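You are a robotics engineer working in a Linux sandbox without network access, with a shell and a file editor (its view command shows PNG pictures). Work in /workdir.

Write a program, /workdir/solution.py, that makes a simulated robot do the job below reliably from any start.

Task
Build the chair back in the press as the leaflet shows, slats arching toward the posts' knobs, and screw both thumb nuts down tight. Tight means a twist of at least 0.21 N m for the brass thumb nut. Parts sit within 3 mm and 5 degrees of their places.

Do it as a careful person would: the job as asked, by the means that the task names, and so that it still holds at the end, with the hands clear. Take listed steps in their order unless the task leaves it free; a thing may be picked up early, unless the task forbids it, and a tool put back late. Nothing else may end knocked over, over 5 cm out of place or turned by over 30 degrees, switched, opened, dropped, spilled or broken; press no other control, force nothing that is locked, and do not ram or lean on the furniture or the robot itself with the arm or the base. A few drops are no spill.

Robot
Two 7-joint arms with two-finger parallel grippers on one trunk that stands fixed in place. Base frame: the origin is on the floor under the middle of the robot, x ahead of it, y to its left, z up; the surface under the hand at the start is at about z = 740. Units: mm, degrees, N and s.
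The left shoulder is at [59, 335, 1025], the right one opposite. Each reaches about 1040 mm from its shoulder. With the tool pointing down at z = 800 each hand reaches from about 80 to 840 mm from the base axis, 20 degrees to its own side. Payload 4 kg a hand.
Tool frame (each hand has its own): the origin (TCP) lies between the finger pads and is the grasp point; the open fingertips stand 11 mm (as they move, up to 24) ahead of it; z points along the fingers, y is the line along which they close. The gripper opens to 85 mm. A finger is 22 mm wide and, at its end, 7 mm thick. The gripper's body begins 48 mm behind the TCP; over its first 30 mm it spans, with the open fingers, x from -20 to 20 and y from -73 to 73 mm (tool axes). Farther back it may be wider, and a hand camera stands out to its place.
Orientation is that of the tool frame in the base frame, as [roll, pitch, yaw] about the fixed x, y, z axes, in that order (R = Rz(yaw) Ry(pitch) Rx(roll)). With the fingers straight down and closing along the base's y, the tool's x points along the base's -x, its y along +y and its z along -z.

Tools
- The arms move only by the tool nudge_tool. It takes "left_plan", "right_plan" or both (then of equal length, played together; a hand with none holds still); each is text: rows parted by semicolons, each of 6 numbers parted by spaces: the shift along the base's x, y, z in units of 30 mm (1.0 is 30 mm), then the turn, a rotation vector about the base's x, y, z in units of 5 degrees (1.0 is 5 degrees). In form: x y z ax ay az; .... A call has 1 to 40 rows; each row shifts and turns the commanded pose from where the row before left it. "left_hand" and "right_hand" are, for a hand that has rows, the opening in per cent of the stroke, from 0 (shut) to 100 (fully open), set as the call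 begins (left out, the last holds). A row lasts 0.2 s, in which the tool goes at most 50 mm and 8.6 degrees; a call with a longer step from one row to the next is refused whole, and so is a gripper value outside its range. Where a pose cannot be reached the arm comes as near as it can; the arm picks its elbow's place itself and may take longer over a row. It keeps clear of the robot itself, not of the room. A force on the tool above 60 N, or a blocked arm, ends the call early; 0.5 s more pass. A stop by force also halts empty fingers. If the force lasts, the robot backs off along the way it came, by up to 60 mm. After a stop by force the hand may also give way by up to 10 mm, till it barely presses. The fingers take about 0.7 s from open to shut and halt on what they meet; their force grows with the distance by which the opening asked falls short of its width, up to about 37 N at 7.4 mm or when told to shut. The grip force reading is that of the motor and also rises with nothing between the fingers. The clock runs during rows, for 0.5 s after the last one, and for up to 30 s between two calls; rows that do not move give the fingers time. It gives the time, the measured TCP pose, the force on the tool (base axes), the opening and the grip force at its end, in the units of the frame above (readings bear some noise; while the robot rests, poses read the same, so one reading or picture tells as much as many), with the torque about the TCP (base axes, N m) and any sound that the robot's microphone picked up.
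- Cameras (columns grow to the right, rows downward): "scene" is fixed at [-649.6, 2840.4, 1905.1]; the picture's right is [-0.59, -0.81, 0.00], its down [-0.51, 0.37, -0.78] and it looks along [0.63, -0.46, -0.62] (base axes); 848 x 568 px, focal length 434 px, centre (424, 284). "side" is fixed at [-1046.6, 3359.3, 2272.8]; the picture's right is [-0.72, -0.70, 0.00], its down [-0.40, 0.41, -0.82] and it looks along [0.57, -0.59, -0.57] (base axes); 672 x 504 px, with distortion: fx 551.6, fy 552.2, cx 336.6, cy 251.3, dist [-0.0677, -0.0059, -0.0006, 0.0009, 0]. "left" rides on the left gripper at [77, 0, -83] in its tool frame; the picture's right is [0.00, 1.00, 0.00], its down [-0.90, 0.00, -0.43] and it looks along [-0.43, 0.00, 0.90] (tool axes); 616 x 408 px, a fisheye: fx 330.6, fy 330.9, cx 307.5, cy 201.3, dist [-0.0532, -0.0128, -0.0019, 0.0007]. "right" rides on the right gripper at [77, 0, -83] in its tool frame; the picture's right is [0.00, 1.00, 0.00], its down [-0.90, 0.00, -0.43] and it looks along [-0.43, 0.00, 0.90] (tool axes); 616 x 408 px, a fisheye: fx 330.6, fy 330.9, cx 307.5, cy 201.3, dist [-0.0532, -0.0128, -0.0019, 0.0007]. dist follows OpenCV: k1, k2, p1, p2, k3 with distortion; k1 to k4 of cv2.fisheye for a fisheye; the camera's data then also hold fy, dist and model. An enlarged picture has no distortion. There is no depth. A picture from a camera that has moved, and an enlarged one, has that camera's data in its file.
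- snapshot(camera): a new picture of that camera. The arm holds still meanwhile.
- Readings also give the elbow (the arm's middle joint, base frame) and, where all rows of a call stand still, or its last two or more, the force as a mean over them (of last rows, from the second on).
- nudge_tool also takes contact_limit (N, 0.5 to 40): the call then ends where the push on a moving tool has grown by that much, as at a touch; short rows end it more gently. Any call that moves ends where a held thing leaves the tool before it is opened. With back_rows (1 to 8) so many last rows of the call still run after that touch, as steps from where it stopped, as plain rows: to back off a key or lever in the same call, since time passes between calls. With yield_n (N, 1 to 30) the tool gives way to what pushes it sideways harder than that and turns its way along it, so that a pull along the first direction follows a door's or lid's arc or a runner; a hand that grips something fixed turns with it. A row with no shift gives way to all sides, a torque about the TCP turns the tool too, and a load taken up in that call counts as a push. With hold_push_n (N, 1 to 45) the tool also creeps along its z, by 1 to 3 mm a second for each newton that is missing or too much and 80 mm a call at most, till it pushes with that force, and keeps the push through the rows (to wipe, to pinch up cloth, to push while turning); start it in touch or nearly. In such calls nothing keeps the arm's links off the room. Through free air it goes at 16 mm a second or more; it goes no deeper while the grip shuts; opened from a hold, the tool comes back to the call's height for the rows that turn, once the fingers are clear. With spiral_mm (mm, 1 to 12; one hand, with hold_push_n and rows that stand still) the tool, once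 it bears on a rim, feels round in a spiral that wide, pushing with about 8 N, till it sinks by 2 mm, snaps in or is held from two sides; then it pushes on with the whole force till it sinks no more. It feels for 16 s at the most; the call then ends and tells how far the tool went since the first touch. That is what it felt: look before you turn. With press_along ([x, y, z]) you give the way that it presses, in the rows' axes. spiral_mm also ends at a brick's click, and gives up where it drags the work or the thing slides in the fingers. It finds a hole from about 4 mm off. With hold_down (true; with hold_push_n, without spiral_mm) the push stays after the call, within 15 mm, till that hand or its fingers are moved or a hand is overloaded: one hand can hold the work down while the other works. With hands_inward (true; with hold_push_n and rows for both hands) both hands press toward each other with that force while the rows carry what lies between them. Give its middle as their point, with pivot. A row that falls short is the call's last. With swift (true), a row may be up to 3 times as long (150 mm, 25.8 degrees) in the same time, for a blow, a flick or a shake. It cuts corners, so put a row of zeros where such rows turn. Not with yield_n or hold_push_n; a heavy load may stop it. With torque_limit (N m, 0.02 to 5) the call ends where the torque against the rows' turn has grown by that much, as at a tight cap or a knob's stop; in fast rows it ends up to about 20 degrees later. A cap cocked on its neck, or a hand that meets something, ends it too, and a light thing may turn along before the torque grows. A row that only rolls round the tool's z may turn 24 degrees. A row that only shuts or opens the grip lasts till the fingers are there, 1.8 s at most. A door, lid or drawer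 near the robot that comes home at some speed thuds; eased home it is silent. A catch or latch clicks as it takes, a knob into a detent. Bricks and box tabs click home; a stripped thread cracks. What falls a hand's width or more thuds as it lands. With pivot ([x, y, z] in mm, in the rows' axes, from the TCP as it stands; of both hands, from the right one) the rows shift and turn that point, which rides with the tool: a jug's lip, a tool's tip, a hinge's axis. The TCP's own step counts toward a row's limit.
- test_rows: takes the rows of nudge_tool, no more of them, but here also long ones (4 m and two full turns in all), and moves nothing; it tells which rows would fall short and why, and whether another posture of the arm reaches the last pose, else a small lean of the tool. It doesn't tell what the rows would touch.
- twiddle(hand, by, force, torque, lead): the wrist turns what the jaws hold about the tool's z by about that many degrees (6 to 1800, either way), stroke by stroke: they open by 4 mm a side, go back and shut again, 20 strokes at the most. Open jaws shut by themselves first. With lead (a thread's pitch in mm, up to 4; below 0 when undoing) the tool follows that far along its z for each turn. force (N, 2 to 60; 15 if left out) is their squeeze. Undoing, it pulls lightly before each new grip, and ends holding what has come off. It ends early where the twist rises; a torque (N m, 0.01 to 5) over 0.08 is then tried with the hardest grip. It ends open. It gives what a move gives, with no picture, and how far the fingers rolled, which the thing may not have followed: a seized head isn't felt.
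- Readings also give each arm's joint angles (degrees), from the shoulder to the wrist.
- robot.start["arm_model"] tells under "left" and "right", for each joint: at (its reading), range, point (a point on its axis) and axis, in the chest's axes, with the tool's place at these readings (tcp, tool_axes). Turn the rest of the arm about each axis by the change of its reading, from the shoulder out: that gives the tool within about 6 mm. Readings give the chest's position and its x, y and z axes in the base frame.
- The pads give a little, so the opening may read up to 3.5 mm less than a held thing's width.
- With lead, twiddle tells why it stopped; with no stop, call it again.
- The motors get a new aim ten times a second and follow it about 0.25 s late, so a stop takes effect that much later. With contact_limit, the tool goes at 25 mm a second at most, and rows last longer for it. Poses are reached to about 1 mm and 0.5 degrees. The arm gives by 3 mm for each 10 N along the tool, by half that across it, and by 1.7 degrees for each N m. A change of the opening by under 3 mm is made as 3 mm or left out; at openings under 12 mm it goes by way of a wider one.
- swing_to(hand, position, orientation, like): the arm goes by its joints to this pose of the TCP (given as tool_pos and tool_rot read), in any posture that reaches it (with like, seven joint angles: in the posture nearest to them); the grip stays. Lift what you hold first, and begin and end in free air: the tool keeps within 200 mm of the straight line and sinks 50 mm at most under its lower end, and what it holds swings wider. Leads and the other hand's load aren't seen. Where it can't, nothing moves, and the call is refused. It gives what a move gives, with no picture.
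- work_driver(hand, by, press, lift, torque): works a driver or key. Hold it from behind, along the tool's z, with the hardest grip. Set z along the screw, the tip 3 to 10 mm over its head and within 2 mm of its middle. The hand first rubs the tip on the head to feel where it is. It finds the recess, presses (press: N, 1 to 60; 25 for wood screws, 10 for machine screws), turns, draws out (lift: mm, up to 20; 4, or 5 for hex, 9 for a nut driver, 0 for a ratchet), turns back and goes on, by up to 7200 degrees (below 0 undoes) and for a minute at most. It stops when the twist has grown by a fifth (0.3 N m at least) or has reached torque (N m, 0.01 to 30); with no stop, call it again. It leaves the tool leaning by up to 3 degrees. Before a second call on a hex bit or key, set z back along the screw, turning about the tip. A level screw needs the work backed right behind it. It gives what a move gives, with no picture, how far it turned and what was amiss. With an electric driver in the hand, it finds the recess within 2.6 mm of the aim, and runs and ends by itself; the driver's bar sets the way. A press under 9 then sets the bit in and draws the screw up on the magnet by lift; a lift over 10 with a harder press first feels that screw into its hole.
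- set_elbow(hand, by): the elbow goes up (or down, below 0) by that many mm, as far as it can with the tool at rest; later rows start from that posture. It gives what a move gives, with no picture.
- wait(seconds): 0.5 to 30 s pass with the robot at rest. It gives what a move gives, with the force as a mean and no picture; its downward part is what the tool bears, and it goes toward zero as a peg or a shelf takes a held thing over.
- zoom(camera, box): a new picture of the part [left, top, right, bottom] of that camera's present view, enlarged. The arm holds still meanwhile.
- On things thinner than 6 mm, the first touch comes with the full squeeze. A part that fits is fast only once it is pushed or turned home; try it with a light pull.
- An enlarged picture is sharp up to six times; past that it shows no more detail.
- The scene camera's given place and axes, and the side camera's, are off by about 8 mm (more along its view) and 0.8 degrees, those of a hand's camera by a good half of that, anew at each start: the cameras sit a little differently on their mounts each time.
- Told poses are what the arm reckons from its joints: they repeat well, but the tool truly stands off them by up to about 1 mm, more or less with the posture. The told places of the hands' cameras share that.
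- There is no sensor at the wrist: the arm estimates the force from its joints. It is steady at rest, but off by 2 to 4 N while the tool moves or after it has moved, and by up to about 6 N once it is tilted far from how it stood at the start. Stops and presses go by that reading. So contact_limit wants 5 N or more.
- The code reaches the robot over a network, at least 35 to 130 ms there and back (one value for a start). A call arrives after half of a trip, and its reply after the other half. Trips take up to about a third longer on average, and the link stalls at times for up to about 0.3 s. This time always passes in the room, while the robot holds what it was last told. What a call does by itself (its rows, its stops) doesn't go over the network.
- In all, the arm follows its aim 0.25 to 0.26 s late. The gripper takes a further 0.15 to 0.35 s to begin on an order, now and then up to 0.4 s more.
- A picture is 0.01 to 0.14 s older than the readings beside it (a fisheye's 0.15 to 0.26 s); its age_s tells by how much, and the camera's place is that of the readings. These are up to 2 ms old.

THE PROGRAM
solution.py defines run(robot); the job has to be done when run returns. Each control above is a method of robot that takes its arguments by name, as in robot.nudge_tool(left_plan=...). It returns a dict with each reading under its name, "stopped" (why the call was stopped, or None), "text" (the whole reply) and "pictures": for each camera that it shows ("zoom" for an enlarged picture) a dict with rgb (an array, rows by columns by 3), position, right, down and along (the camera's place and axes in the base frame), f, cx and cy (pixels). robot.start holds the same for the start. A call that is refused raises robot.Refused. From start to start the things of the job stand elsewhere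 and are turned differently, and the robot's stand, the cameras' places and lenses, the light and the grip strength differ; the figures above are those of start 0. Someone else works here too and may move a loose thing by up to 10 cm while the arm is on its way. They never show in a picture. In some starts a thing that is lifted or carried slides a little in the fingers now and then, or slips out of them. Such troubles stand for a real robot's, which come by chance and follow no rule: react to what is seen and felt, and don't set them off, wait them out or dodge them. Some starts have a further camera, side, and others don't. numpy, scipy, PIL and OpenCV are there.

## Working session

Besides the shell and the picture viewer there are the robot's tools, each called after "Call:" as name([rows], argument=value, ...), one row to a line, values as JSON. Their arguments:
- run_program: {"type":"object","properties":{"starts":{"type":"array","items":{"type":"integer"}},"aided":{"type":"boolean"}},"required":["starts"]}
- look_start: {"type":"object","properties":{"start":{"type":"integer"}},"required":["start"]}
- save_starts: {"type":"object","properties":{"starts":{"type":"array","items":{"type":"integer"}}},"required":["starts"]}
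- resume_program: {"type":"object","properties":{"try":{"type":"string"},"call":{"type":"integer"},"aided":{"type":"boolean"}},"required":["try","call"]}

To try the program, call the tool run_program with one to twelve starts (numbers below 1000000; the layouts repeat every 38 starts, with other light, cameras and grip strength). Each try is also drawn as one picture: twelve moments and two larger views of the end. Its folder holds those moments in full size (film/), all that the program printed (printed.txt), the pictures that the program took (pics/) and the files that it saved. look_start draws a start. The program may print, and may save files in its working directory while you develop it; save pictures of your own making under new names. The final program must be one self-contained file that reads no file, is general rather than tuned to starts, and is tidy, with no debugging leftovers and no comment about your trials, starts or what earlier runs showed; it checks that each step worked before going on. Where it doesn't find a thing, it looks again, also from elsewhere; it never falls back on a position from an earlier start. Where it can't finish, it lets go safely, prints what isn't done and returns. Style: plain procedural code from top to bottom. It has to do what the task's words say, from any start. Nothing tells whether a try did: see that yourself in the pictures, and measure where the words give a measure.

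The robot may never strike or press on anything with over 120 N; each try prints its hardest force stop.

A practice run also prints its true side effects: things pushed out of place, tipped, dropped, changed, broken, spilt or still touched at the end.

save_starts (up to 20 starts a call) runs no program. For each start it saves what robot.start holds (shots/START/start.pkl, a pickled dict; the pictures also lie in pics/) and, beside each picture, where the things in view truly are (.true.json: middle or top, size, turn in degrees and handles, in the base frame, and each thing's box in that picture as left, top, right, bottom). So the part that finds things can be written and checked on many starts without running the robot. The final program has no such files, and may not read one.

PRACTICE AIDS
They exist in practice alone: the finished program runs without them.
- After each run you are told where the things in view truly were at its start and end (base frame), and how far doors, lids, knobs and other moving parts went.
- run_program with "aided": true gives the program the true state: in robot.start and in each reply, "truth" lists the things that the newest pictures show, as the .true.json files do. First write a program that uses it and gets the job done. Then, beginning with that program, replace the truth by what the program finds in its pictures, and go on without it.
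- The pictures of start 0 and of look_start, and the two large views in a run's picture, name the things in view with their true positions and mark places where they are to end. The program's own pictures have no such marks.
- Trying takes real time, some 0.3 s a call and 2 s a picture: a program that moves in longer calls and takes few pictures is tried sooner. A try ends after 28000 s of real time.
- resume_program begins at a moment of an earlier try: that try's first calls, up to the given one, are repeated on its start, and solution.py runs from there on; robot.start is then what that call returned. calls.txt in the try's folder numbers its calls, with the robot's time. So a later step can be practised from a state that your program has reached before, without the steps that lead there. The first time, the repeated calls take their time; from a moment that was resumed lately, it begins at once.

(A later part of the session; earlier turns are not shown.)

```bash
cd /workdir && grep -n -A14 'plan_drag' runs/056_start156/log.txt | grep -E 'plan_drag|nudge' | cut -c1-330 | head -30; echo; grep -n -A24 'plan_drag left (637.5' runs/056_start149/log.txt | grep -E 'plan_drag|nudge' | cut -c1-330 | head -12
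```

```text
695: plan_drag left (691.1 98.2 786.7 y0.0 t140.0) [ 0. 90.  0.] [43.7s]
698-   #265 398s nudge r [322.4, -328.8, 1270.5] [180.0, -29.7, 0.0] F [0.3, 2.4, -2.2] T [0.04, -0.12, -0.18] w 85.3 J [0, -24, 0, 89, 0, 85, 0]  
702-   #268 405s nudge l [645.7, 98.2, 832.7] [179.8, -39.9, 0.3] F [-0.1, 2.5, 4.8] T [-0.26, 0.46, -0.05] w 85.3 J [73, 70, 78, 107, -101, 41, 45]  
704-   #269 407s nudge l [645.8, 98.2, 832.8] [179.8, -39.9, 0.4] F [-0.1, 2.4, 4.9] T [-0.25, 0.46, -0.04] w 0.0 J [73, 70, 78, 107, -101, 41, 45] {'left_hand': 0.0} 
705-   #270 408s nudge l [691.4, 97.6, 786.5] [179.8, -39.8, 0.4] F [0.4, 0.3, 6.1] T [-0.03, 0.42, 0.1] w 0.0 J [67, 75, 74, 99, -105, 40, 44]  
706-   #271 410s nudge l [691.4, 97.8, 778.1] [179.8, -39.9, 0.4] F [-3.7, 2.1, 5.5] T [-0.19, -0.03, 0.04] w 0.0 J [67, 77, 74, 99, -107, 40, 44] {'contact_limit': 5} STOP stopped in row 6 (left hand): the force on the tool changed by as much as was asked; the commanded pose now lies on the row's line, as far along as the tool 
707-   #272 411s nudge l [691.0, 97.8, 778.1] [179.8, -40.0, 0.3] F [-3.0, 2.7, 8.6] T [-0.32, 0.21, -0.05] w 0.0 J [67, 77, 74, 99, -107, 40, 45] {'hold_push_n': 8, 'press_along': [0, 0, -1]} 
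708-   #273 416s nudge l [689.9, 185.8, 772.3] [179.6, -40.0, 0.2] F [-5.6, -4.4, 6.8] T [0.42, -0.3, 0.23] w 0.0 J [59, 78, 75, 106, -119, 48, 63] {'hold_push_n': 8, 'press_along': [0, 0, -1]} 
709-   #274 418s nudge l [646.4, 188.5, 838.6] [180.0, -39.9, 0.0] F [-0.3, 1.6, 2.7] T [-0.1, 0.14, -0.09] w 0.0 J [65, 68, 81, 114, -110, 49, 63]  
898: plan_drag left (693.1 112.0 786.0 y0.0 t140.0) [ 0. 90.  0.] [18.0s]
902-   #302 479s nudge l [648.7, 112.2, 831.3] [-179.9, -40.0, 0.0] F [-1.7, -0.1, 3.5] T [-0.15, 0.03, 0.07] w 85.3 J [72, 70, 79, 108, -104, 42, 48]  
904-   #303 481s nudge l [648.7, 112.2, 831.4] [-180.0, -40.0, 0.0] F [-1.7, -0.3, 3.5] T [-0.14, 0.03, 0.08] w 0.0 J [72, 70, 79, 108, -104, 42, 48] {'left_hand': 0.0} 
905-   #304 482s nudge l [693.3, 111.7, 785.6] [-179.9, -39.9, 0.0] F [-1.2, 0.7, 3.0] T [-0.12, 0.09, 0.1] w 0.0 J [65, 76, 75, 100, -108, 41, 47]  
906-   #305 484s nudge l [693.4, 111.4, 778.2] [180.0, -40.0, 0.0] F [-1.2, 0.0, 5.3] T [-0.01, 0.39, 0.2] w 0.0 J [65, 76, 74, 100, -109, 41, 48] {'contact_limit': 5} STOP stopped in row 6 (left hand): the force on the tool changed by as much as was asked; the commanded pose now lies on the row's line, as far along as the tool 
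907-   #306 485s nudge l [693.1, 111.5, 778.1] [-180.0, -40.1, 0.1] F [-0.6, -0.7, 8.1] T [0.03, 0.3, 0.19] w 0.0 J [65, 76, 74, 100, -109, 41, 48] {'hold_push_n': 8, 'press_along': [0, 0, -1]} 
908-   #307 490s nudge l [691.8, 201.1, 773.6] [179.9, -40.1, -0.1] F [-7.0, -5.6, 8.1] T [0.05, -0.33, 0.24] w 0.0 J [58, 77, 75, 107, -120, 49, 65] {'hold_push_n': 8, 'press_along': [0, 0, -1]} 
909-   #308 492s nudge l [647.8, 202.3, 841.0] [179.9, -40.2, 0.0] F [-1.5, 1.4, 2.6] T [-0.11, 0.02, 0.06] w 0.0 J [63, 68, 80, 115, -111, 50, 66]  
1086: plan_drag left (694.1 75.0 785.8 y0.0 t140.0) [  0. 140.   0.] [40.7s]
1089-   #330 546s nudge l [648.8, 75.0, 831.0] [-179.7, -40.0, 0.0] F [-2.7, 1.0, 4.2] T [-0.16, 0.05, 0.12] w 85.3 J [74, 70, 78, 103, -98, 39, 38]  
1091-   #331 547s nudge l [649.3, 75.2, 830.9] [-179.7, -40.0, -0.4] F [-2.6, 0.5, 3.0] T [-0.14, -0.07, 0.05] w 0.0 J [74, 70, 78, 104, -98, 40, 39] {'left_hand': 0.0} 
1092-   #332 549s nudge l [694.9, 75.1, 785.7] [-179.6, -40.0, -0.4] F [-2.3, 2.1, 3.8] T [-0.29, -0.04, -0.04] w 0.0 J [68, 76, 74, 96, -102, 38, 39]  
1093-   #333 551s nudge l [694.5, 75.3, 776.2] [-179.8, -40.1, -0.3] F [-2.5, 2.5, 8.3] T [-0.2, 0.07, -0.11] w 0.0 J [68, 77, 74, 96, -104, 38, 40] {'contact_limit': 5} 
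1094-   #334 552s nudge l [694.5, 75.3, 776.2] [-179.7, -40.2, -0.3] F [-2.6, 2.7, 8.6] T [-0.22, 0.05, -0.12] w 0.0 J [68, 77, 74, 96, -104, 38, 40] {'hold_push_n': 8, 'press_along': [0, 0, -1]} 
1095-   #335 559s nudge l [693.2, 214.3, 774.8] [179.9, -40.2, 0.1] F [-5.3, -3.1, 8.4] T [0.07, -0.03, 0.06] w 0.0 J [56, 77, 76, 107, -120, 51, 67] {'hold_push_n': 8, 'press_along': [0, 0, -1]} 
1096-   #336 561s nudge l [648.8, 214.9, 841.7] [-179.9, -40.1, 0.0] F [0.9, 0.0, 3.5] T [0.03, 0.31, 0.11] w 0.0 J [62, 68, 81, 115, -112, 51, 68]  
1285: plan_drag left (701.7 121.8 787.0 y0.0 t150.0) [-14.49  -3.88   0.  ] [25.6s]
1288-   #361 610s nudge l [666.9, 121.6, 839.8] [-179.7, -30.0, 0.0] F [-2.9, 1.2, 1.3] T [-0.23, -0.3, -0.08] w 85.3 J [64, 67, 79, 96, -84, 51, 34]  
1290-   #362 612s nudge l [666.9, 121.6, 839.7] [-179.7, -30.0, 0.0] F [-2.8, 1.1, 1.4] T [-0.21, -0.29, -0.06] w 0.0 J [64, 67, 79, 96, -84, 51, 34] {'left_hand': 0.0} 
1291-   #363 613s nudge l [701.9, 121.9, 787.1] [-179.7, -29.9, 0.0] F [-0.3, 1.1, 4.5] T [-0.17, 0.11, 0.02] w 0.0 J [59, 73, 74, 90, -89, 49, 34]  
1292-   #364 615s nudge l [701.9, 121.7, 781.2] [-179.7, -29.9, 0.0] F [0.4, 1.2, 4.1] T [-0.17, 0.21, 0.13] w 0.0 J [59, 73, 74, 90, -89, 48, 34] {'contact_limit': 5} STOP stopped in row 6 (left hand): the force on the tool changed by as much as was asked; the commanded pose now lies on the row's line, as far along as the tool 

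1894: plan_drag left (637.5 -22.7 778.7 y0.0 t130.0) [  -0. -200.    0.] [5.7s]
1897-   #488 842s nudge r [322.2, -327.9, 1270.9] [-179.9, -30.1, -0.1] F [-2.7, 0.3, -0.3] T [0.1, -0.39, -0.04] w 85.2 J [0, -25, 0, 90, 0, 84, 0]  
1904-   #494 857s nudge l [584.0, -23.1, 815.7] [-179.8, -49.9, 0.0] F [-0.7, -0.4, -0.7] T [0.12, -0.13, 0.0] w 85.2 J [94, 91, 91, 106, -103, 43, 17]  
1906-   #495 858s nudge l [583.9, -23.2, 815.9] [-179.8, -49.9, 0.0] F [-0.7, -0.4, -0.7] T [0.13, -0.13, 0.01] w 0.0 J [94, 91, 91, 106, -103, 43, 17] {'left_hand': 0.0} 
1907-   #496 860s nudge l [636.8, -22.6, 778.2] [-179.8, -49.8, 0.0] F [2.9, -1.3, -3.1] T [-0.09, -0.11, 0.1] w 0.0 J [87, 94, 89, 98, -108, 41, 17]  
1908-   #497 862s nudge l [637.3, -22.7, 769.8] [-179.8, -49.9, 0.0] F [1.8, -0.7, -1.5] T [-0.06, -0.21, 0.1] w 0.0 J [87, 95, 88, 98, -109, 41, 17] {'contact_limit': 5} STOP stopped in row 6 (left hand): the force on the tool changed by as much as was asked; the commanded pose now lies on the row's line, as far along as the to
1909-   #498 863s nudge l [637.3, -22.8, 769.6] [179.9, -50.4, 0.3] F [-1.0, 0.8, 9.0] T [-0.01, -0.25, 0.13] w 0.0 J [87, 96, 88, 98, -109, 40, 17] {'hold_push_n': 8, 'press_along': [0, 0, -1]} 
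1910-   #499 872s nudge l [639.1, -179.7, 769.5] [-179.8, -50.4, 0.3] F [-0.9, 2.4, 7.2] T [0.27, -0.18, 0.18] w 0.0 J [85, 96, 93, 68, -76, 43, -27] {'hold_push_n': 8, 'press_along': [0, 0, -1]} 
1911-   #500 874s nudge l [639.0, -221.6, 769.6] [-179.7, -50.3, 0.1] F [-1.0, 2.2, 6.7] T [0.2, -0.22, 0.07] w 0.0 J [83, 97, 96, 57, -71, 48, -37] {'hold_push_n': 8, 'press_along': [0, 0, -1]} 
1912-   #501 876s nudge l [583.5, -223.1, 822.4] [179.7, -50.1, 0.0] F [1.9, -0.4, -0.6] T [0.15, -0.02, -0.2] w 0.0 J [91, 92, 96, 67, -70, 50, -32]  
1916-   #503 880s nudge r [555.1, -343.3, 1026.2] [-163.7, -6.4, -67.8] F [-1.3, -2.4, 1.9] T [0.16, -0.16, 0.22] w 85.2 J [23, 16, 34, 96, -14, 53, -51]  
```

```bash
cd /workdir && cat src/a_geom.py src/e_parts.py
```

```text
"""Build the chair back in the press as the leaflet shows, and screw both thumb nuts down tight.

The hands' cameras find the press and the parts by fitting their shapes to the edges in the pictures. Each part is
picked up, measured in the fingers, lined up with what has been built, lowered until it touches and then looked over.
A part that was moved or has slipped is searched for anew. The nuts are turned until the jaws slide round them."""
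import itertools
from collections import namedtuple

import cv2
import numpy as np
from scipy.ndimage import gaussian_filter1d
from scipy.spatial import ConvexHull
from scipy.spatial.distance import cdist
from scipy.spatial.transform import Rotation

# ---------------------------------------------------------------- poses (4x4, mm and degrees)

UP = np.array([0.0, 0.0, 1.0])


def frame(at=(0, 0, 0), turn=(0, 0, 0)):
    pose = np.eye(4)
    pose[:3, :3] = Rotation.from_rotvec(np.radians(turn)).as_matrix()
    pose[:3, 3] = at
    return pose


def shift(x=0.0, y=0.0, z=0.0):
    return frame((x, y, z))


def turn(x=0.0, y=0.0, z=0.0):
    return frame(turn=(x, y, z))


def inv(pose):
    return np.linalg.inv(pose)


def apply(pose, points):
    return np.asarray(points, float) @ pose[:3, :3].T + pose[:3, 3]


def nudged(pose, step):
    """The pose shifted by step[:3] and turned about its origin by step[3:], both in base axes."""
    out = turn(*step[3:]) @ pose
    out[:3, 3] = pose[:3, 3] + step[:3]
    return out


def gap(start, end):
    """The step that takes one pose to another."""
    spin = Rotation.from_matrix(end[:3, :3] @ start[:3, :3].T).as_rotvec(degrees=True)
    return np.r_[end[:3, 3] - start[:3, 3], spin]


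def size(vector):
    return float(np.linalg.norm(vector))


def unit(vectors):
    vectors = np.asarray(vectors, float)
    return vectors / np.maximum(np.linalg.norm(vectors, axis=-1, keepdims=True), 1e-9)


def yaw_of(pose):
    return float(np.degrees(np.arctan2(pose[1, 0], pose[0, 0])))


def aim(at, heading, pitch):
    """A tool pose whose fingers point `pitch` off straight down toward `heading`, camera on top."""
    return frame(at) @ turn(z=heading) @ turn(y=-pitch) @ turn(x=180)


# ---------------------------------------------------------------- shapes of the parts


def box(x0, x1, y0, y1, z0, z1):
    return np.array(list(itertools.product((x0, x1), (y0, y1), (z0, z1))), float)


def ring(radius, z, x=0.0, y=0.0, sides=24):
    angle = np.arange(sides) * 2 * np.pi / sides
    return np.c_[x + radius * np.cos(angle), y + radius * np.sin(angle), np.full(sides, z)]


def lathe(profile, x=0.0, y=0.0, sides=24):
    return np.vstack([ring(radius, z, x, y, sides) for radius, z in profile])


def rectangle(half_x, half_y, z, x=0.0, y=0.0):
    return np.array([[x + a * half_x, y + b * half_y, z] for a, b in ((1, 1), (-1, 1), (-1, -1), (1, -1))])


def shape(solids, marks=(), spacing=2.0):
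    """A part made of convex solids (point sets) and marks (closed lines, seen where they run counterclockwise).

    Its edges are kept as sample points, each with the edge's direction and the normals of the two
    faces that meet there."""
    planes, edges = [], []
    for points in solids:
        hull = ConvexHull(points)
        planes.append(np.unique(hull.equations.round(6), axis=0))
        for face, (corners, neighbours) in enumerate(zip(hull.simplices, hull.neighbors)):
            for k, other in enumerate(neighbours):
                one, two = hull.equations[face, :3], hull.equations[other, :3]
                if other > face and one @ two < 0.99995:
                    edges.append((points[corners[k - 1]], points[corners[k - 2]], one, two, one @ two < 0.88))
    for line in marks:
        normal = unit(np.cross(line[1] - line[0], line[2] - line[1]))
        edges += [(a, b, normal, normal, True) for a, b in zip(line, np.roll(line, 1, axis=0))]
    rows = []
    for a, b, one, two, sharp in edges:
        length = size(b - a)
        count = int(np.clip(round(length / spacing), 1, 12 + length / spacing / 3))
        rows += [np.r_[a + (b - a) * (k + 0.5) / count, (b - a) / length, one, two, sharp] for k in range(count)]
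    rows = np.array(rows)

    def solid_at(points):
        return np.any([(points @ each[:, :3].T + each[:, 3]).max(axis=1) < 0 for each in planes], axis=0)

    points, one, two = rows[:, :3], 0.3 * rows[:, 6:9], 0.3 * rows[:, 9:12]
    if len(solids) > 1:
        seam = (solid_at(points + one - two) | solid_at(points - one + two)) & ~solid_at(points + one + two)
        rows = rows[~(seam & (np.abs((one * two).sum(axis=1)) < 0.04))]
    return {"solids": solids, "planes": planes, "points": rows[:, :3], "along": rows[:, 3:6],
            "one": rows[:, 6:9], "two": rows[:, 9:12], "sharp": rows[:, 12] > 0}


def joined(things, radius=np.inf):
    """Several parts (shape, pose) as one, with only those edges that lie within a radius of its origin."""
    out = {key: np.vstack([part[key] @ pose[:3, :3].T for part, pose in things]) for key in ("along", "one", "two")}
    out["points"] = np.vstack([apply(pose, part["points"]) for part, pose in things])
    out["sharp"] = np.hstack([part["sharp"] for part, _ in things])
    out = {key: rows[np.linalg.norm(out["points"], axis=1) < radius] for key, rows in out.items()}
    return dict(out, planes=[planes @ inv(pose) for part, pose in things for planes in part["planes"]])
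# ---------------------------------------------------------------- the parts, each in its own frame

TABLE = 740.0
RUNG_HOLES, SLAT_SLOTS = (-167.0, -107.0, -47.0), (18.3, 78.3, 138.3)      # along a post, from its middle
CRADLES, RODS, ROD_TOP = (-115.0, 130.0), (-240.0, 240.0), 248.0            # on the press, from its middle


def block(x0, x1, y0, y1, z0, z1):
    return shift((x0 + x1) / 2, (y0 + y1) / 2, (z0 + z1) / 2), np.array([x1 - x0, y1 - y0, z1 - z0]) / 2


def holds(point, headings, width, pitches, depths, cost=0.0, liked=15):
    """Grasps (tool pose, width, cost) round a point, which the fingertips pass by one of the depths."""
    return [(aim(point, heading, pitch) @ shift(x=5 * np.sin(np.radians(pitch)), z=depth - fingertip(width)), width,
             cost + ((pitch - liked) / 45) ** 2 + (depths[0] - depth) / 8)
            for heading in headings for pitch in pitches for depth in depths]


def odd_holds(point, headings, width, depths):
    """Grasps from all round the line along which the fingers close, for a part that lies otherwise than it should."""
    return [(aim(point, heading, pitch) @ shift(x=x, z=depth - fingertip(width)), width,
             2 + abs(x) / 8 + (depths[0] - depth) / 6)
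            for heading in headings for pitch in range(0, 360, 10) for x in (-8, -4, 0, 4, 8) for depth in depths]


def rolled(grasps, angles):
    return [(turn(x=angle) @ pose, width, cost) for angle in angles for pose, width, cost in grasps]


def part(solids, marks, grasps, turns=(0,), flips=(0,), spacing=1.5, odd=()):
    """A part's shape with the blocks and balls that cover it, its grasps and the turns that leave it alike."""
    out = shape(solids, marks, spacing)
    out["blocks"] = [block(*np.c_[points.min(axis=0), points.max(axis=0)].ravel()) for points in solids]
    low, high = np.vstack(solids).min(axis=0), np.vstack(solids).max(axis=0)
    cells = np.ceil((high - low) / max(min(high - low), 14) - 0.2).clip(1).astype(int)
    out["balls"] = np.array([[*(low + (np.array(cell) + 0.5) * (high - low) / cells), size((high - low) / cells) / 2.3]
                             for cell in np.ndindex(*cells)])
    return dict(out, grasps=grasps, odd=odd, alike=np.array([turn(z=z) @ turn(x=x) for z in turns for x in flips]))


def make_press():
    solids = [box(-39.5, 39.5, -269.5, 269.5, 0, 19.6)]
    cheek = (14.35, 28), (25, 28), (25, 55), (17.35, 55), (14.35, 52)
    for y in CRADLES:
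        solids.append(box(-25, 25, y - 13.8, y + 13.8, 19.6, 28))
        solids += [np.array([[side * x, y + end, z] for end in (-13.8, 13.8) for x, z in cheek]) for side in (1, -1)]
    for y, side in ((-214.3, -1), (200.8, 1)):
        solids.append(np.array([[x, y + side * out, z] for x in (-15, 15)
                                for out, z in ((0, 19.6), (14, 19.6), (14, 50), (3.4, 50), (0, 46.6))]))
    solids += [lathe([(4, 26), (4, ROD_TOP - 1.2), (2.8, ROD_TOP)], 0, y) for y in RODS]
    return part(solids, (), [], spacing=2.0)


def make_post():
    body = np.array([[x + way * inset, a * y, b * z] for x, way in ((-207, 1), (173, -1))
                     for inset, y, z in ((0, 14, 9), (3.5, 9, 14)) for a in (1, -1) for b in (1, -1)])
    knob = lathe([(6.2, 177.3), (11, 184.6), (11.5, 191.5), (8, 200.5), (3, 206.5)])[:, ::-1]
    marks = [ring(r, z, x) for x in RUNG_HOLES for r, z in ((5, 12.4), (6.6, 14))]
    marks += [rectangle(13.1 + out, 3.1 + out, 12.4 + out, x) for x in SLAT_SLOTS for out in (0, 1.6)]
    faces = [grasp for x in (-12, -50, 25)
             for grasp in holds((x, 0, 0), (0, 180), 28, range(-30, 71, 10), (11, 7), abs(x + 12) / 30)]
    bevels = holds((-12, 0, 0), (0, 180), 32.5, range(-20, 21, 10), (7, 4), 2.0, liked=0)
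    return part([body, knob], marks, rolled(faces, range(0, 360, 90)) + rolled(bevels, range(45, 360, 90)), spacing=2.0)


def make_rung():
    half = [(4.0, 69), (4.75, 68.2), (4.76, 55), (5.7, 35), (6.35, 15)]
    grasps = holds((0, 0, 55), (0,), 10.5, range(-55, 66, 10), (12, 5), liked=5)
    return part([lathe(half + [(6.5, 0)] + [(r, -z) for r, z in half])], (), grasps, range(0, 360, 15), (0, 180),
                odd=odd_holds((0, 0, 50), (0,), 10.5, (9, 4)))


def make_slat():
    body = np.array([[x, y, 53 * z] for z in np.linspace(-1, 1, 13) for y in (-3, 3)
                     for x in (-12.5, 12.5 + 12.6 * np.cos(z * np.pi / 2))])
    tenons = [np.vstack([rectangle(12.4, 3, 53 * end), rectangle(12.4, 3, 68.2 * end), rectangle(11.6, 2.2, 69 * end)])
              for end in (1, -1)]
    grasps = holds((0, 0, 54), (0, 180), 6, range(-30, 61, 10), (12,), liked=5)
    grasps += holds((0, 0, 62), (90, -90), 25, range(-55, 66, 10), (6, 4), cost=1.0)
    odd = odd_holds((0, 0, 60), (90, -90), 25, (5, 0.5)) + odd_holds((0, 0, 54), (0, 180), 6, (9,))
    return part([body] + tenons, (), grasps, flips=(0, 180), odd=odd)


def make_saddle():
    solids = [box(-14, 14, -25, 25, 0, 12), box(-14, 14, 14.5, 25, -12, 0), box(-14, 14, -25, -14.5, -12, 0)]
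    grasps = holds((0, 0, 2), (0,), 50, range(-20, 61, 10), (10, 6))
    grasps += holds((0, 0, 9), (90,), 28, range(-20, 61, 10), (6, 3), cost=0.5)
    odd = odd_holds((0, 0, 1), (0,), 50, (9, 5)) + odd_holds((0, 0, 6), (90,), 28, (8, 4))
    return part(solids, (), grasps, (0, 180), odd=odd)


def make_bar():
    grasps = [grasp for x in (0, -40, 40)
              for grasp in holds((x, 0, 0), (0,), 30, (*range(-30, 51, 10), 54, 57), (7, 4, 1), abs(x) / 25)]
    marks = [ring(5, 10 * side, x)[::side] for x in RODS for side in (1, -1)]
    return part([box(-260, 260, -15, 15, -10, 10)], marks, grasps, (0, 180), (0, 180), 2.0,
                rolled(holds((0, 0, 0), (0,), 20, range(-30, 51, 10), (7, 1)), (90,)))


def make_washer():
    grasps = holds((0, 0, 0), (0,), 24, range(-30, 66, 10), (5,), liked=35)
    return part([lathe([(12, -1.5), (12, 1.5)])], [ring(4.5, 1.5), ring(4.5, -1.5)[::-1]], grasps,
                range(0, 360, 15), (0, 180), 1.0, odd_holds((0, 0, 0), (0,), 24, (2, 0, -1)))


def make_nut():
    solids = [lathe([(16, -2.5), (16, 7.5)], sides=12), lathe([(9, -7.5), (9, -2.5)])]
    grasps = holds((0, 0, 1), (15,), 31, range(-30, 66, 10), (6, 3), liked=25)
    return part(solids, [ring(4.3, 7.5), ring(4.3, -7.5)[::-1]], grasps, range(0, 360, 30), spacing=1.0,
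                odd=odd_holds((0, 0, 2.5), (15,), 31, (6, 3)))


def make_leaflet():
    """A card that leans back on an easel, from the middle of its foot."""
    lean = turn(y=26)
    out = part([np.vstack([apply(lean, box(0, 1, -210, 210, 0, 300)), rectangle(70, 210, 0, 75)])], (), [], spacing=6.0)
    pose, half = block(-4, 140, -214, 214, -10, 305)
    return dict(out, blocks=[(lean @ pose, half)])


def make_fingers():
    """The outlines that a hand's camera sees on the wide open fingers, in the tool's frame."""
    pad = (-11, -26.3), (11, -26.3), (11, 9.2), (9, 11.2), (-9, 11.2), (-11, 9.2)
    lines = [np.array([[x, 42.75, z] for x, z in pad]),
             np.array([[11, y, z] for y, z in ((44.3, -26.3), (49.4, -26.3), (49.4, 8), (44.3, 8))]),
             np.array([[x, y, -26.3] for x, y in ((11, 42.75), (-11, 42.75), (-11, 44.3), (11, 44.3))])]
    return shape([], lines + [line[::-1] * (1, -1, 1) for line in lines], 1.5)


PARTS = {"fingers": make_fingers(), "press": make_press(), "post": make_post(), "rung": make_rung(),
         "slat": make_slat(), "saddle": make_saddle(), "bar": make_bar(), "washer": make_washer(), "nut": make_nut(),
         "leaflet": make_leaflet(),
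         "rack": part([np.vstack([box(-62.5, 62.5, -80, 80, 0, 20), rectangle(60.5, 78, 22)])], (), [], spacing=2.0),
         "rest": part([box(-60, 60, -30, 30, 0, 3), box(-41, -29, -22, 22, 3, 15), box(29, 41, -22, 22, 3, 15)],
                      (), [], (0, 180))}
LYING = {      # how things are laid out on the table
    "rack": [turn(z=0), turn(z=180)], "rest": [turn(z=0)], "bar": [shift(z=10)], "saddle": [shift(z=12)],
    "nut": [shift(z=7.5)], "post": [turn(z=z) @ shift(17, 0, 14) @ turn(x=x) for z in (0, 180) for x in (0, 180)]}
UPSET = {      # how else parts may come to lie; upended, they have another outline
    "rung": [shift(z=6.5) @ turn(y=90)],
    "slat": [shift(z=3) @ turn(z=90) @ turn(x=90)],
    "washer": [shift(z=1.5)],
    "washer upended": [shift(z=12) @ turn(y=90)],
    "nut": [shift(z=7.5) @ turn(x=180)],
    "nut upended": [turn(z=z) @ shift(-2.5, 0, 15.5) @ turn(y=90) @ turn(z=15) for z in (0, 180)],
    "saddle": [shift(z=12) @ turn(x=180), shift(z=14) @ turn(y=90), shift(z=14) @ turn(y=-90)],
    "saddle upended": [turn(z=z) @ shift(z=25) @ turn(x=90) for z in range(0, 360, 90)],
    "bar": [],
    "bar upended": [shift(z=15) @ turn(x=90)],
    "post": [shift(17, 0, 14) @ turn(x=x) for x in (90, -90)]
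    + [turn(z=z) @ shift(17, 0, 16.3) @ turn(x=135) for z in (0, 180)]}
LEANS = (0, 0), (30, 0), (-30, 0), (60, 0), (-60, 0), (0, 25), (0, -25)      # its tilts when it rests on other things

# How a long part is tipped over an edge: where along it and how wide and deep it is gripped, the tool's first lean and
# its sweep, and the angle by which the part then comes to rest.
Roll = namedtuple("Roll", "along width depths first sweep angle")
ROLLS = {"post": Roll(188, 23, (4, 2.5), -23, 45, 45), "bar": Roll(0, 20, (-3,), 0, 55, 90)}
```

```bash
cd /workdir && cat src/b_arm.py
```

```text
# ---------------------------------------------------------------- the robot and its arms

HANDS = ("right", "left")
OTHER = {"left": "right", "right": "left"}
SIDE = {"left": 1, "right": -1}
UPPER_ARM, FOREARM, WRIST = 420.8, 314.4, 309.5
PARKED = {"left": np.array([-35.0, -20, 0, 95, 0, 80, 0]), "right": np.array([0.0, -25, 0, 90, 0, 85, 0])}
NOW = {}      # the robot and its latest readings
AIM = {}      # the pose that each tool was last told to take
NOTHING = np.zeros((0, 4))
LOAD = {"left": NOTHING, "right": NOTHING}      # balls round what a hand holds, in its frame
CHANCE = np.random.default_rng(0)


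class Trouble(Exception):
    """A step did not work out."""


def call(control, **arguments):
    reply = getattr(NOW["robot"], control)(**arguments)
    NOW.update(reply)
    return reply


def tool(hand):
    pose = shift(*NOW[hand + "_tool_pos"])
    pose[:3, :3] = Rotation.from_euler("xyz", NOW[hand + "_tool_rot"], degrees=True).as_matrix()
    return pose


def joints(hand):
    return np.array(NOW[hand + "_joint angles"], float)


def opening(hand):
    return NOW[hand + "_gripper_width"]


def chain(hand, angles):
    """For each posture, a point on each joint's axis, the axes, and the tool's pose."""
    model, angles = NOW["arm_model"][hand], np.atleast_2d(angles)
    spin = np.tile(np.array(NOW["chest axes"], float).T, (len(angles), 1, 1))
    place = np.tile(np.array(NOW["chest position"], float), (len(angles), 1))
    points, axes = np.zeros((2, len(angles), 7, 3))
    for k, (point, axis) in enumerate(zip(np.array(model["point"]), unit(model["axis"]))):
        points[:, k], axes[:, k] = spin @ point + place, spin @ axis
        spin = spin @ Rotation.from_rotvec(np.radians(angles[:, k:k + 1] - model["at"][k]) * axis).as_matrix()
        place = points[:, k] - spin @ point
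    poses = np.tile(np.eye(4), (len(angles), 1, 1))
    poses[:, :3, :3] = spin @ Rotation.from_matrix(np.array(model["tool_axes"]).T).as_matrix()
    poses[:, :3, 3] = spin @ np.array(model["tcp"]) + place
    return points, axes, poses


def jacobian(points, axes, poses):
    """Tool speeds for each joint's speed: shifts in units of 300 mm, turns in radians."""
    return np.concatenate([np.cross(axes, poses[:, None, :3, 3] - points) / 300, axes], axis=2).transpose(0, 2, 1)


def settle(hand, angles, pose, rounds=3):
    """Bring the tool from nearby postures to the pose by the least change; also tells which got there."""
    for _ in range(rounds):
        points, axes, poses = chain(hand, angles)
        error = np.c_[(pose[:3, 3] - poses[:, :3, 3]) / 300,
                      Rotation.from_matrix(pose[:3, :3] @ poses[:, :3, :3].transpose(0, 2, 1)).as_rotvec()]
        speeds = jacobian(points, axes, poses)
        back = speeds.transpose(0, 2, 1)
        angles = angles + np.degrees(back @ np.linalg.solve(speeds @ back + 1e-5 * np.eye(6), error[..., None]))[..., 0]
    return angles, np.linalg.norm(error, axis=1) < 0.004


def shoulder_of(hand):
    return np.array(NOW["arm_model"][hand]["point"][1]) @ NOW["chest axes"] + NOW["chest position"]


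def stretch(hand, poses):
    """How far the wrist would be from the shoulder."""
    return np.linalg.norm(poses[..., :3, 3] - WRIST * poses[..., :3, 2] - shoulder_of(hand), axis=-1)


def postures(hand, pose):
    """Postures all round the elbow's circle that put the tool at the pose."""
    _, axes, rest = chain(hand, np.zeros(7))
    shoulder, wrist = shoulder_of(hand), pose[:3, 3] - WRIST * pose[:3, 2]
    span, line = size(wrist - shoulder), unit(wrist - shoulder)
    if not 250 < span < UPPER_ARM + FOREARM - 3:
        return np.zeros((0, 7))
    along = (UPPER_ARM ** 2 - FOREARM ** 2 + span ** 2) / (2 * span)
    aside = unit(np.cross(line, UP))
    swivel = np.radians(np.arange(-96, 97, 12))[:, None]
    elbow = along * line + np.sqrt(UPPER_ARM ** 2 - along ** 2) * (
        np.cos(swivel) * np.cross(aside, line) + np.sin(swivel) * aside)
    upper, fore = unit(elbow), unit(wrist - shoulder - elbow)
    hinge = unit(np.cross(upper, fore))
    first = Rotation.from_matrix(np.stack([np.cross(hinge, upper), hinge, upper], axis=2))
    second = Rotation.from_matrix(np.stack([np.cross(hinge, fore), hinge, fore], axis=2))
    last = second.inv() * Rotation.from_matrix(pose[:3, :3] @ rest[0, :3, :3].T)
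    bend = np.degrees(np.arccos((upper * fore).sum(axis=1)))
    ways = [[angles, angles * (1, -1, 1) + (180, 0, 180)]
            for angles in (part.as_euler("ZYZ", degrees=True) for part in (first, last))]
    angles = np.vstack([np.c_[a, bend, b] for a in ways[0] for b in ways[1]])
    angles, there = settle(hand, (angles * np.round(axes[0].sum(axis=1)) + 180) % 360 - 180, pose, 5)
    return angles[there & (slack(hand, angles) > 0)]


def limits(hand):
    """The ranges that the joints are kept in; the wrist is never bent backward."""
    low, high = np.array(NOW["arm_model"][hand]["range"]).T
    return (np.maximum(low + 6, (-130, -32, -130, 0, -130, 2, -180)),
            np.minimum(high - 6, (130, 120, 130, 180, 130, 120, 180)))


def slack(hand, angles):
    """How many degrees the nearest joint is from where it should stop."""
    low, high = limits(hand)
    return np.minimum(angles - low, high - angles).min(axis=-1)


def strain(hand, angles):
    """A cost that grows near the joints' stops and where the arm is nimble in too few ways."""
    nimble = np.linalg.svd(jacobian(*chain(hand, angles)), compute_uv=False)[:, -1]
    return (np.maximum(0, 1 - slack(hand, angles) / 20) ** 2 * 3 + np.maximum(0, 1 - nimble / 0.3) ** 2 * 5)


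def between(start, end, length, angle):
    """Poses from after the start to the end, no farther apart than the length and the angle."""
    step = gap(start, end)
    count = int(max(1, np.ceil(size(step[:3]) / length), np.ceil(size(step[3:]) / angle)))
    return [nudged(start, step * (k + 1) / count) for k in range(count)]


# ---------------------------------------------------------------- keeping clear of things


def fingertip(width):
    """How far the fingertips stand ahead of the grasp point."""
    return np.sqrt(57.5 ** 2 - (width / 2 - 5.7) ** 2) - 33.0


def hand_balls(width):
    """Balls (x, y, z, radius) that cover the gripper and the wrist, in the tool's frame."""
    tip, half = fingertip(width), width / 2
    finger = [(x, half + 4, tip - z, 4) for x in (-7.5, 0, 7.5) for z in (3.5, 11, 19)]
    finger += [(x, half + out, tip - z, r) for x in (-5, 5) for out, z, r in ((7, 29, 7), (13, 42, 12), (22, 52, 13))]
    finger += [(0, 30 + half / 2, -58, 17), (0, 50 + half / 5, -75, 17), (0, 18, -68, 22)]
    finger += [(-42, 10, -92, 18), (-42, 10, -110, 18), (55, 22, -152, 30)]
    body = [(0, 0, -110, 44), (80, 0, -98, 27)]
    body += [(0, 0, z, 52) for z in (-170, -215, -260)]
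    return np.array(finger + [(x, -y, z, r) for x, y, z, r in finger] + body)


def carried(poses, balls):
    return np.einsum("nij,kj->nki", poses[:, :3, :3], balls[:, :3]) + poses[:, None, :3, 3]


def arm_balls(hand, angles, width, load):
    """The centres, for each posture, and the radii of balls that cover an arm with its load."""
    points, _, poses = chain(hand, angles)
    share = np.linspace(0, 1, 7)[None, 1:, None]
    links = [points[:, a, None] + share * (points[:, b, None] - points[:, a, None]) for a, b in ((1, 3), (3, 5))]
    balls = np.vstack([hand_balls(width), load])
    radii = np.r_[62, 62, 62, 62, 66, 82, 62, 58, 58, 58, 58, 66, balls[:, 3]]
    return np.concatenate(links + [carried(poses, balls)], axis=1), radii


def room_for(centres, radii, blocks):
    """For each set of balls, the least distance to any of the blocks (pose, half sizes)."""
    least = np.full(len(centres), 60.0)
    low, high = centres.min(axis=0) - radii[:, None] - 60, centres.max(axis=0) + radii[:, None] + 60
    for pose, half in blocks:
        extent = np.abs(pose[:3, :3]) @ half
        near = ((high > pose[:3, 3] - extent) & (low < pose[:3, 3] + extent)).all(axis=1)
        if near.any():
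            out = np.abs((centres[:, near] - pose[:3, 3]) @ pose[:3, :3]) - half
            distance = np.linalg.norm(np.maximum(out, 0), axis=2) + np.minimum(out.max(axis=2), 0)
            least = np.minimum(least, (distance - radii[near]).min(axis=1))
    return least


def apart(hand, angles, width, load, others):
    """For each posture, the least distance to the other arm in any of its postures."""
    centres, radii = arm_balls(hand, angles, width, load)
    big = (radii > 16) | (np.arange(len(radii)) >= len(radii) - len(load))
    least = np.full(len(centres), 200.0)
    for posture in others:
        theirs, their_radii = arm_balls(OTHER[hand], posture, opening(OTHER[hand]), LOAD[OTHER[hand]])
        distance = (cdist(centres[:, big].reshape(-1, 3), theirs[0]) - their_radii).min(axis=1)
        least = np.minimum(least, (distance.reshape(len(centres), -1) - radii[big]).min(axis=1) - 55)
    return least


def room(hand, angles, width, load, blocks, others=None):
    """For each posture, the least distance to the blocks, to the arm's own upper part and to the other arm.

    The other arm is taken as it stands, unless postures are given for it."""
    centres, radii = arm_balls(hand, angles, width, load)
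    big = np.flatnonzero((radii > 16) | (np.arange(len(radii)) >= len(radii) - len(load)))[10:]
    own = np.linalg.norm(centres[:, big, None] - centres[:, None, :4], axis=3) - radii[big, None]
    return np.min([room_for(centres, radii, blocks), own.min(axis=(1, 2)) - 55,
                   apart(hand, angles, width, load, [joints(OTHER[hand])] if others is None else others)], axis=0)


def tracks_along(hand, angles, path, width, blocks):
    """For those postures from which the tool can follow the path: how the joints would go, and the strain."""
    tracks, cost = angles[:, None], np.zeros(len(angles))
    for pose in [path[0]] + [pose for a, b in zip(path, path[1:]) for pose in between(a, b, 35, 8)]:
        if len(tracks):
            angles, there = settle(hand, tracks[:, -1], pose)
            keep = there & (slack(hand, angles) > 0)
            keep &= room(hand, angles, width, NOTHING, blocks, [PARKED[OTHER[hand]]]) > 0
            cost = np.maximum(cost, strain(hand, angles))[keep]
            tracks = np.concatenate([tracks, angles[:, None]], axis=1)[keep]
    return tracks, cost


def can_follow(hand, path, width, blocks):
    return len(tracks_along(hand, joints(hand)[None], [tool(hand)] + path, width, blocks)[0]) > 0


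def best_track(hand, path, width, blocks):
    """The cost of the best way for the joints to take the tool along a path, and their postures on it."""
    tracks, cost = tracks_along(hand, postures(hand, path[0]), path, width, blocks)
    if not len(tracks):
        return np.inf, None
    first = tracks[:, 0]
    centres, radii = arm_balls(hand, first, width, NOTHING)
    cost = cost + np.maximum(0, 1 - room_for(centres[:, :12], radii[:12], blocks) / 60) ** 2 * 2
    cost = cost + np.abs(first - joints(hand)).max(axis=1) / 120 + ((first[:, 0::2] / 130) ** 2).sum(axis=1) / 2
    return cost.min(), tracks[np.argmin(cost)]


def effort(start, end):
    """How long and how wide a swing between postures is."""
    change = np.abs(np.asarray(end) - start)
    return change.max(axis=-1) + 0.4 * change[..., :4].sum(axis=-1)


def free_share(starts, targets, free):
    """For each swing between postures, the share of it that can be gone through free postures."""
    counts = np.ceil(np.abs(targets - starts).max(axis=1) / 1.6).clip(1)
    done, going = np.zeros(len(starts)), np.ones(len(starts), bool)
    while going.any():
        shares = np.minimum(1, (done[going, None] + np.arange(1, 13)) / counts[going, None])
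        angles = starts[going, None] + shares[..., None] * (targets - starts)[going, None]
        steps = free(angles.reshape(-1, 7)).reshape(-1, 12).cumprod(axis=1).sum(axis=1)
        done[going] += steps
        going[going] = (steps == 12) & (done < counts)[going]
    return np.minimum(1, done / counts)


def shortened(way, free):
    """The cost and the postures of the shortest way that goes through some of a way's postures."""
    first, second = np.triu_indices(len(way), 1)
    clear = (second == first + 1) | (free_share(way[first], way[second], free) == 1)
    best = [(0.0, [])] + [(np.inf, [])] * (len(way) - 1)
    for a, b in zip(first[clear], second[clear]):
        best[b] = min(best[b], (best[a][0] + effort(way[a], way[b]) + 20, best[a][1] + [b]))
    return best[-1][0], list(way[best[-1][1]])


def route(hand, goal, blocks, straight):
    """Postures through which the arm can swing to the goal without touching anything, or None.

    Trees of free swings are grown from both ends until they meet."""
    ends, width = np.array([joints(hand), goal]), opening(hand)
    swept = LOAD[hand][:, 3] + 0.12 * np.linalg.norm(LOAD[hand][:, :3], axis=1)      # a long load swings wide

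    def spare(angles):
        poses = chain(hand, angles)[2]
        return np.c_[room(hand, angles, width, LOAD[hand], blocks), room_for(carried(poses, LOAD[hand]), swept, blocks),
                     -100 * poses[:, 2, 2] + 22]

    def free(angles):
        wanted = (tight + 1.5 * np.abs(angles[:, None] - ends).max(axis=2)[..., None]).min(axis=1)
        return (spare(angles) >= np.minimum(22, wanted)).all(axis=1)

    def grow(tree, targets):
        tips = np.array([branch[-1] for branch in tree])
        nearest = effort(tips[:, None], targets).argmin(axis=0)
        shares = free_share(tips[nearest], targets, free)
        stops = tips[nearest] + (np.where(shares < 1, 0.7 * shares, 1)[:, None] * (targets - tips[nearest]))
        new = [tree[k] + [stop] for k, stop in zip(nearest, stops)]
        tree += [branch for branch in new if effort(*branch[-2:]) > 8]
        return new, shares == 1

    tight = spare(ends) - 2
    if straight and free_share(ends[:1], ends[1:], free)[0] == 1:
        return [goal]
    line, trees = np.linspace(*ends, 5), [[[end]] for end in ends]
    raised = [settle(hand, angles[None], shift(x=-back, z=up) @ pose, 5)[0][0]
              for angles, pose in zip(line, chain(hand, line)[2])
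              for up, back in ((70, 0), (140, 40), (220, 100), (60, 120))]
    for count in range(30):
        near = np.vstack([raised, line, (line + PARKED[hand]) / 2])
        targets = np.clip(CHANCE.normal(near, min(45, 4 * (count - straight) ** 2 + 1)), *limits(hand))
        mine = grow(trees[count % 2], targets)[0]
        theirs, met = grow(trees[1 - count % 2], np.array([branch[-1] for branch in mine]))
        ways = [np.array(a + b[-2::-1])[::1 - count % 2 * 2] for a, b, there in zip(mine, theirs, met) if there]
        if ways:
            ways = sorted(ways, key=lambda way: effort(way[:-1], way[1:]).sum())[:4]
            return min((shortened(way, free) for way in ways), key=lambda result: result[0])[1]
    return None


# ---------------------------------------------------------------- moving


def swing(hand, goal):
    """Go by the joints, in pieces short enough for the tool to keep near a straight line; tells if it got there."""
    def by_halves():
        return swing(hand, (start + goal) / 2) and swing(hand, goal)

    start = joints(hand)
    track = chain(hand, np.linspace(start, goal, 21))[2]
    places = track[:, :3, 3]
    if (np.linalg.norm(places - np.linspace(places[0], places[-1], 21), axis=1).max() > 150
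            or places[:, 2].min() < places[[0, -1], 2].min() - 35):
        return by_halves()
    try:
        call("swing_to", hand=hand, position=places[-1].tolist(), like=goal.tolist(),
             orientation=Rotation.from_matrix(track[-1, :3, :3]).as_euler("xyz", degrees=True).tolist())
    except NOW["robot"].Refused:
        return np.abs(goal - start).max() > 25 and by_halves()
    AIM[hand] = tool(hand) if NOW["stopped"] else track[-1]
    if NOW["stopped"]:
        raise Trouble(NOW["stopped"])
    elbows = chain(hand, [joints(hand), goal])[0][:, 3]
    return size(elbows[1] - elbows[0]) < 50 and np.abs(joints(hand) - goal)[3:].max() < 12


def travel(hand, goal, blocks):
    """Swing to a posture; tells whether a way there was found."""
    for attempt in range(5):
        if np.abs(goal - joints(hand)).max() < 0.5:
            return True
        stops = route(hand, goal, blocks, attempt == 0)
        if stops is None:
            break
        if all(swing(hand, stop) for stop in stops):
            return not move(hand, [], rest=1)
    return False


def move(hand, poses, speed=150, width=None, rest=0, **options):
    """Take the tool along straight lines through the poses; tells whether it was stopped on the way."""
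    steps = [AIM[hand]]
    for pose in poses:
        steps += between(steps[-1], pose, speed * 0.2, 8.5)
    steps += steps[-1:] * rest
    if width is not None:
        options[hand + "_hand"] = float(np.clip(width / 0.85, 0, 100))
    for first in range(0, len(steps) - 1, 40):
        piece = steps[first:first + 41]
        rows = [gap(a, b) / (30, 30, 30, 5, 5, 5) for a, b in zip(piece, piece[1:])]
        call("nudge_tool", **{hand + "_plan": ";".join(" ".join(f"{v:.5f}" for v in row) for row in rows)}, **options)
        AIM[hand] = piece[-1]
        if NOW["stopped"]:
            AIM[hand] = tool(hand)
            return True
    return False


def grip(hand, width):
    move(hand, [], width=width, rest=1)


def move_exactly(hand, pose, span):
    """Take the tool to a pose, and make up for what it falls short by at the far end of a span."""
    move(hand, [pose], 80, rest=1)
    for _ in range(2):
        short = gap(tool(hand), pose)
        if size(short[:3]) + np.radians(size(short[3:])) * span > 0.7:
            move(hand, [nudged(AIM[hand], 0.8 * short)], rest=1)
```

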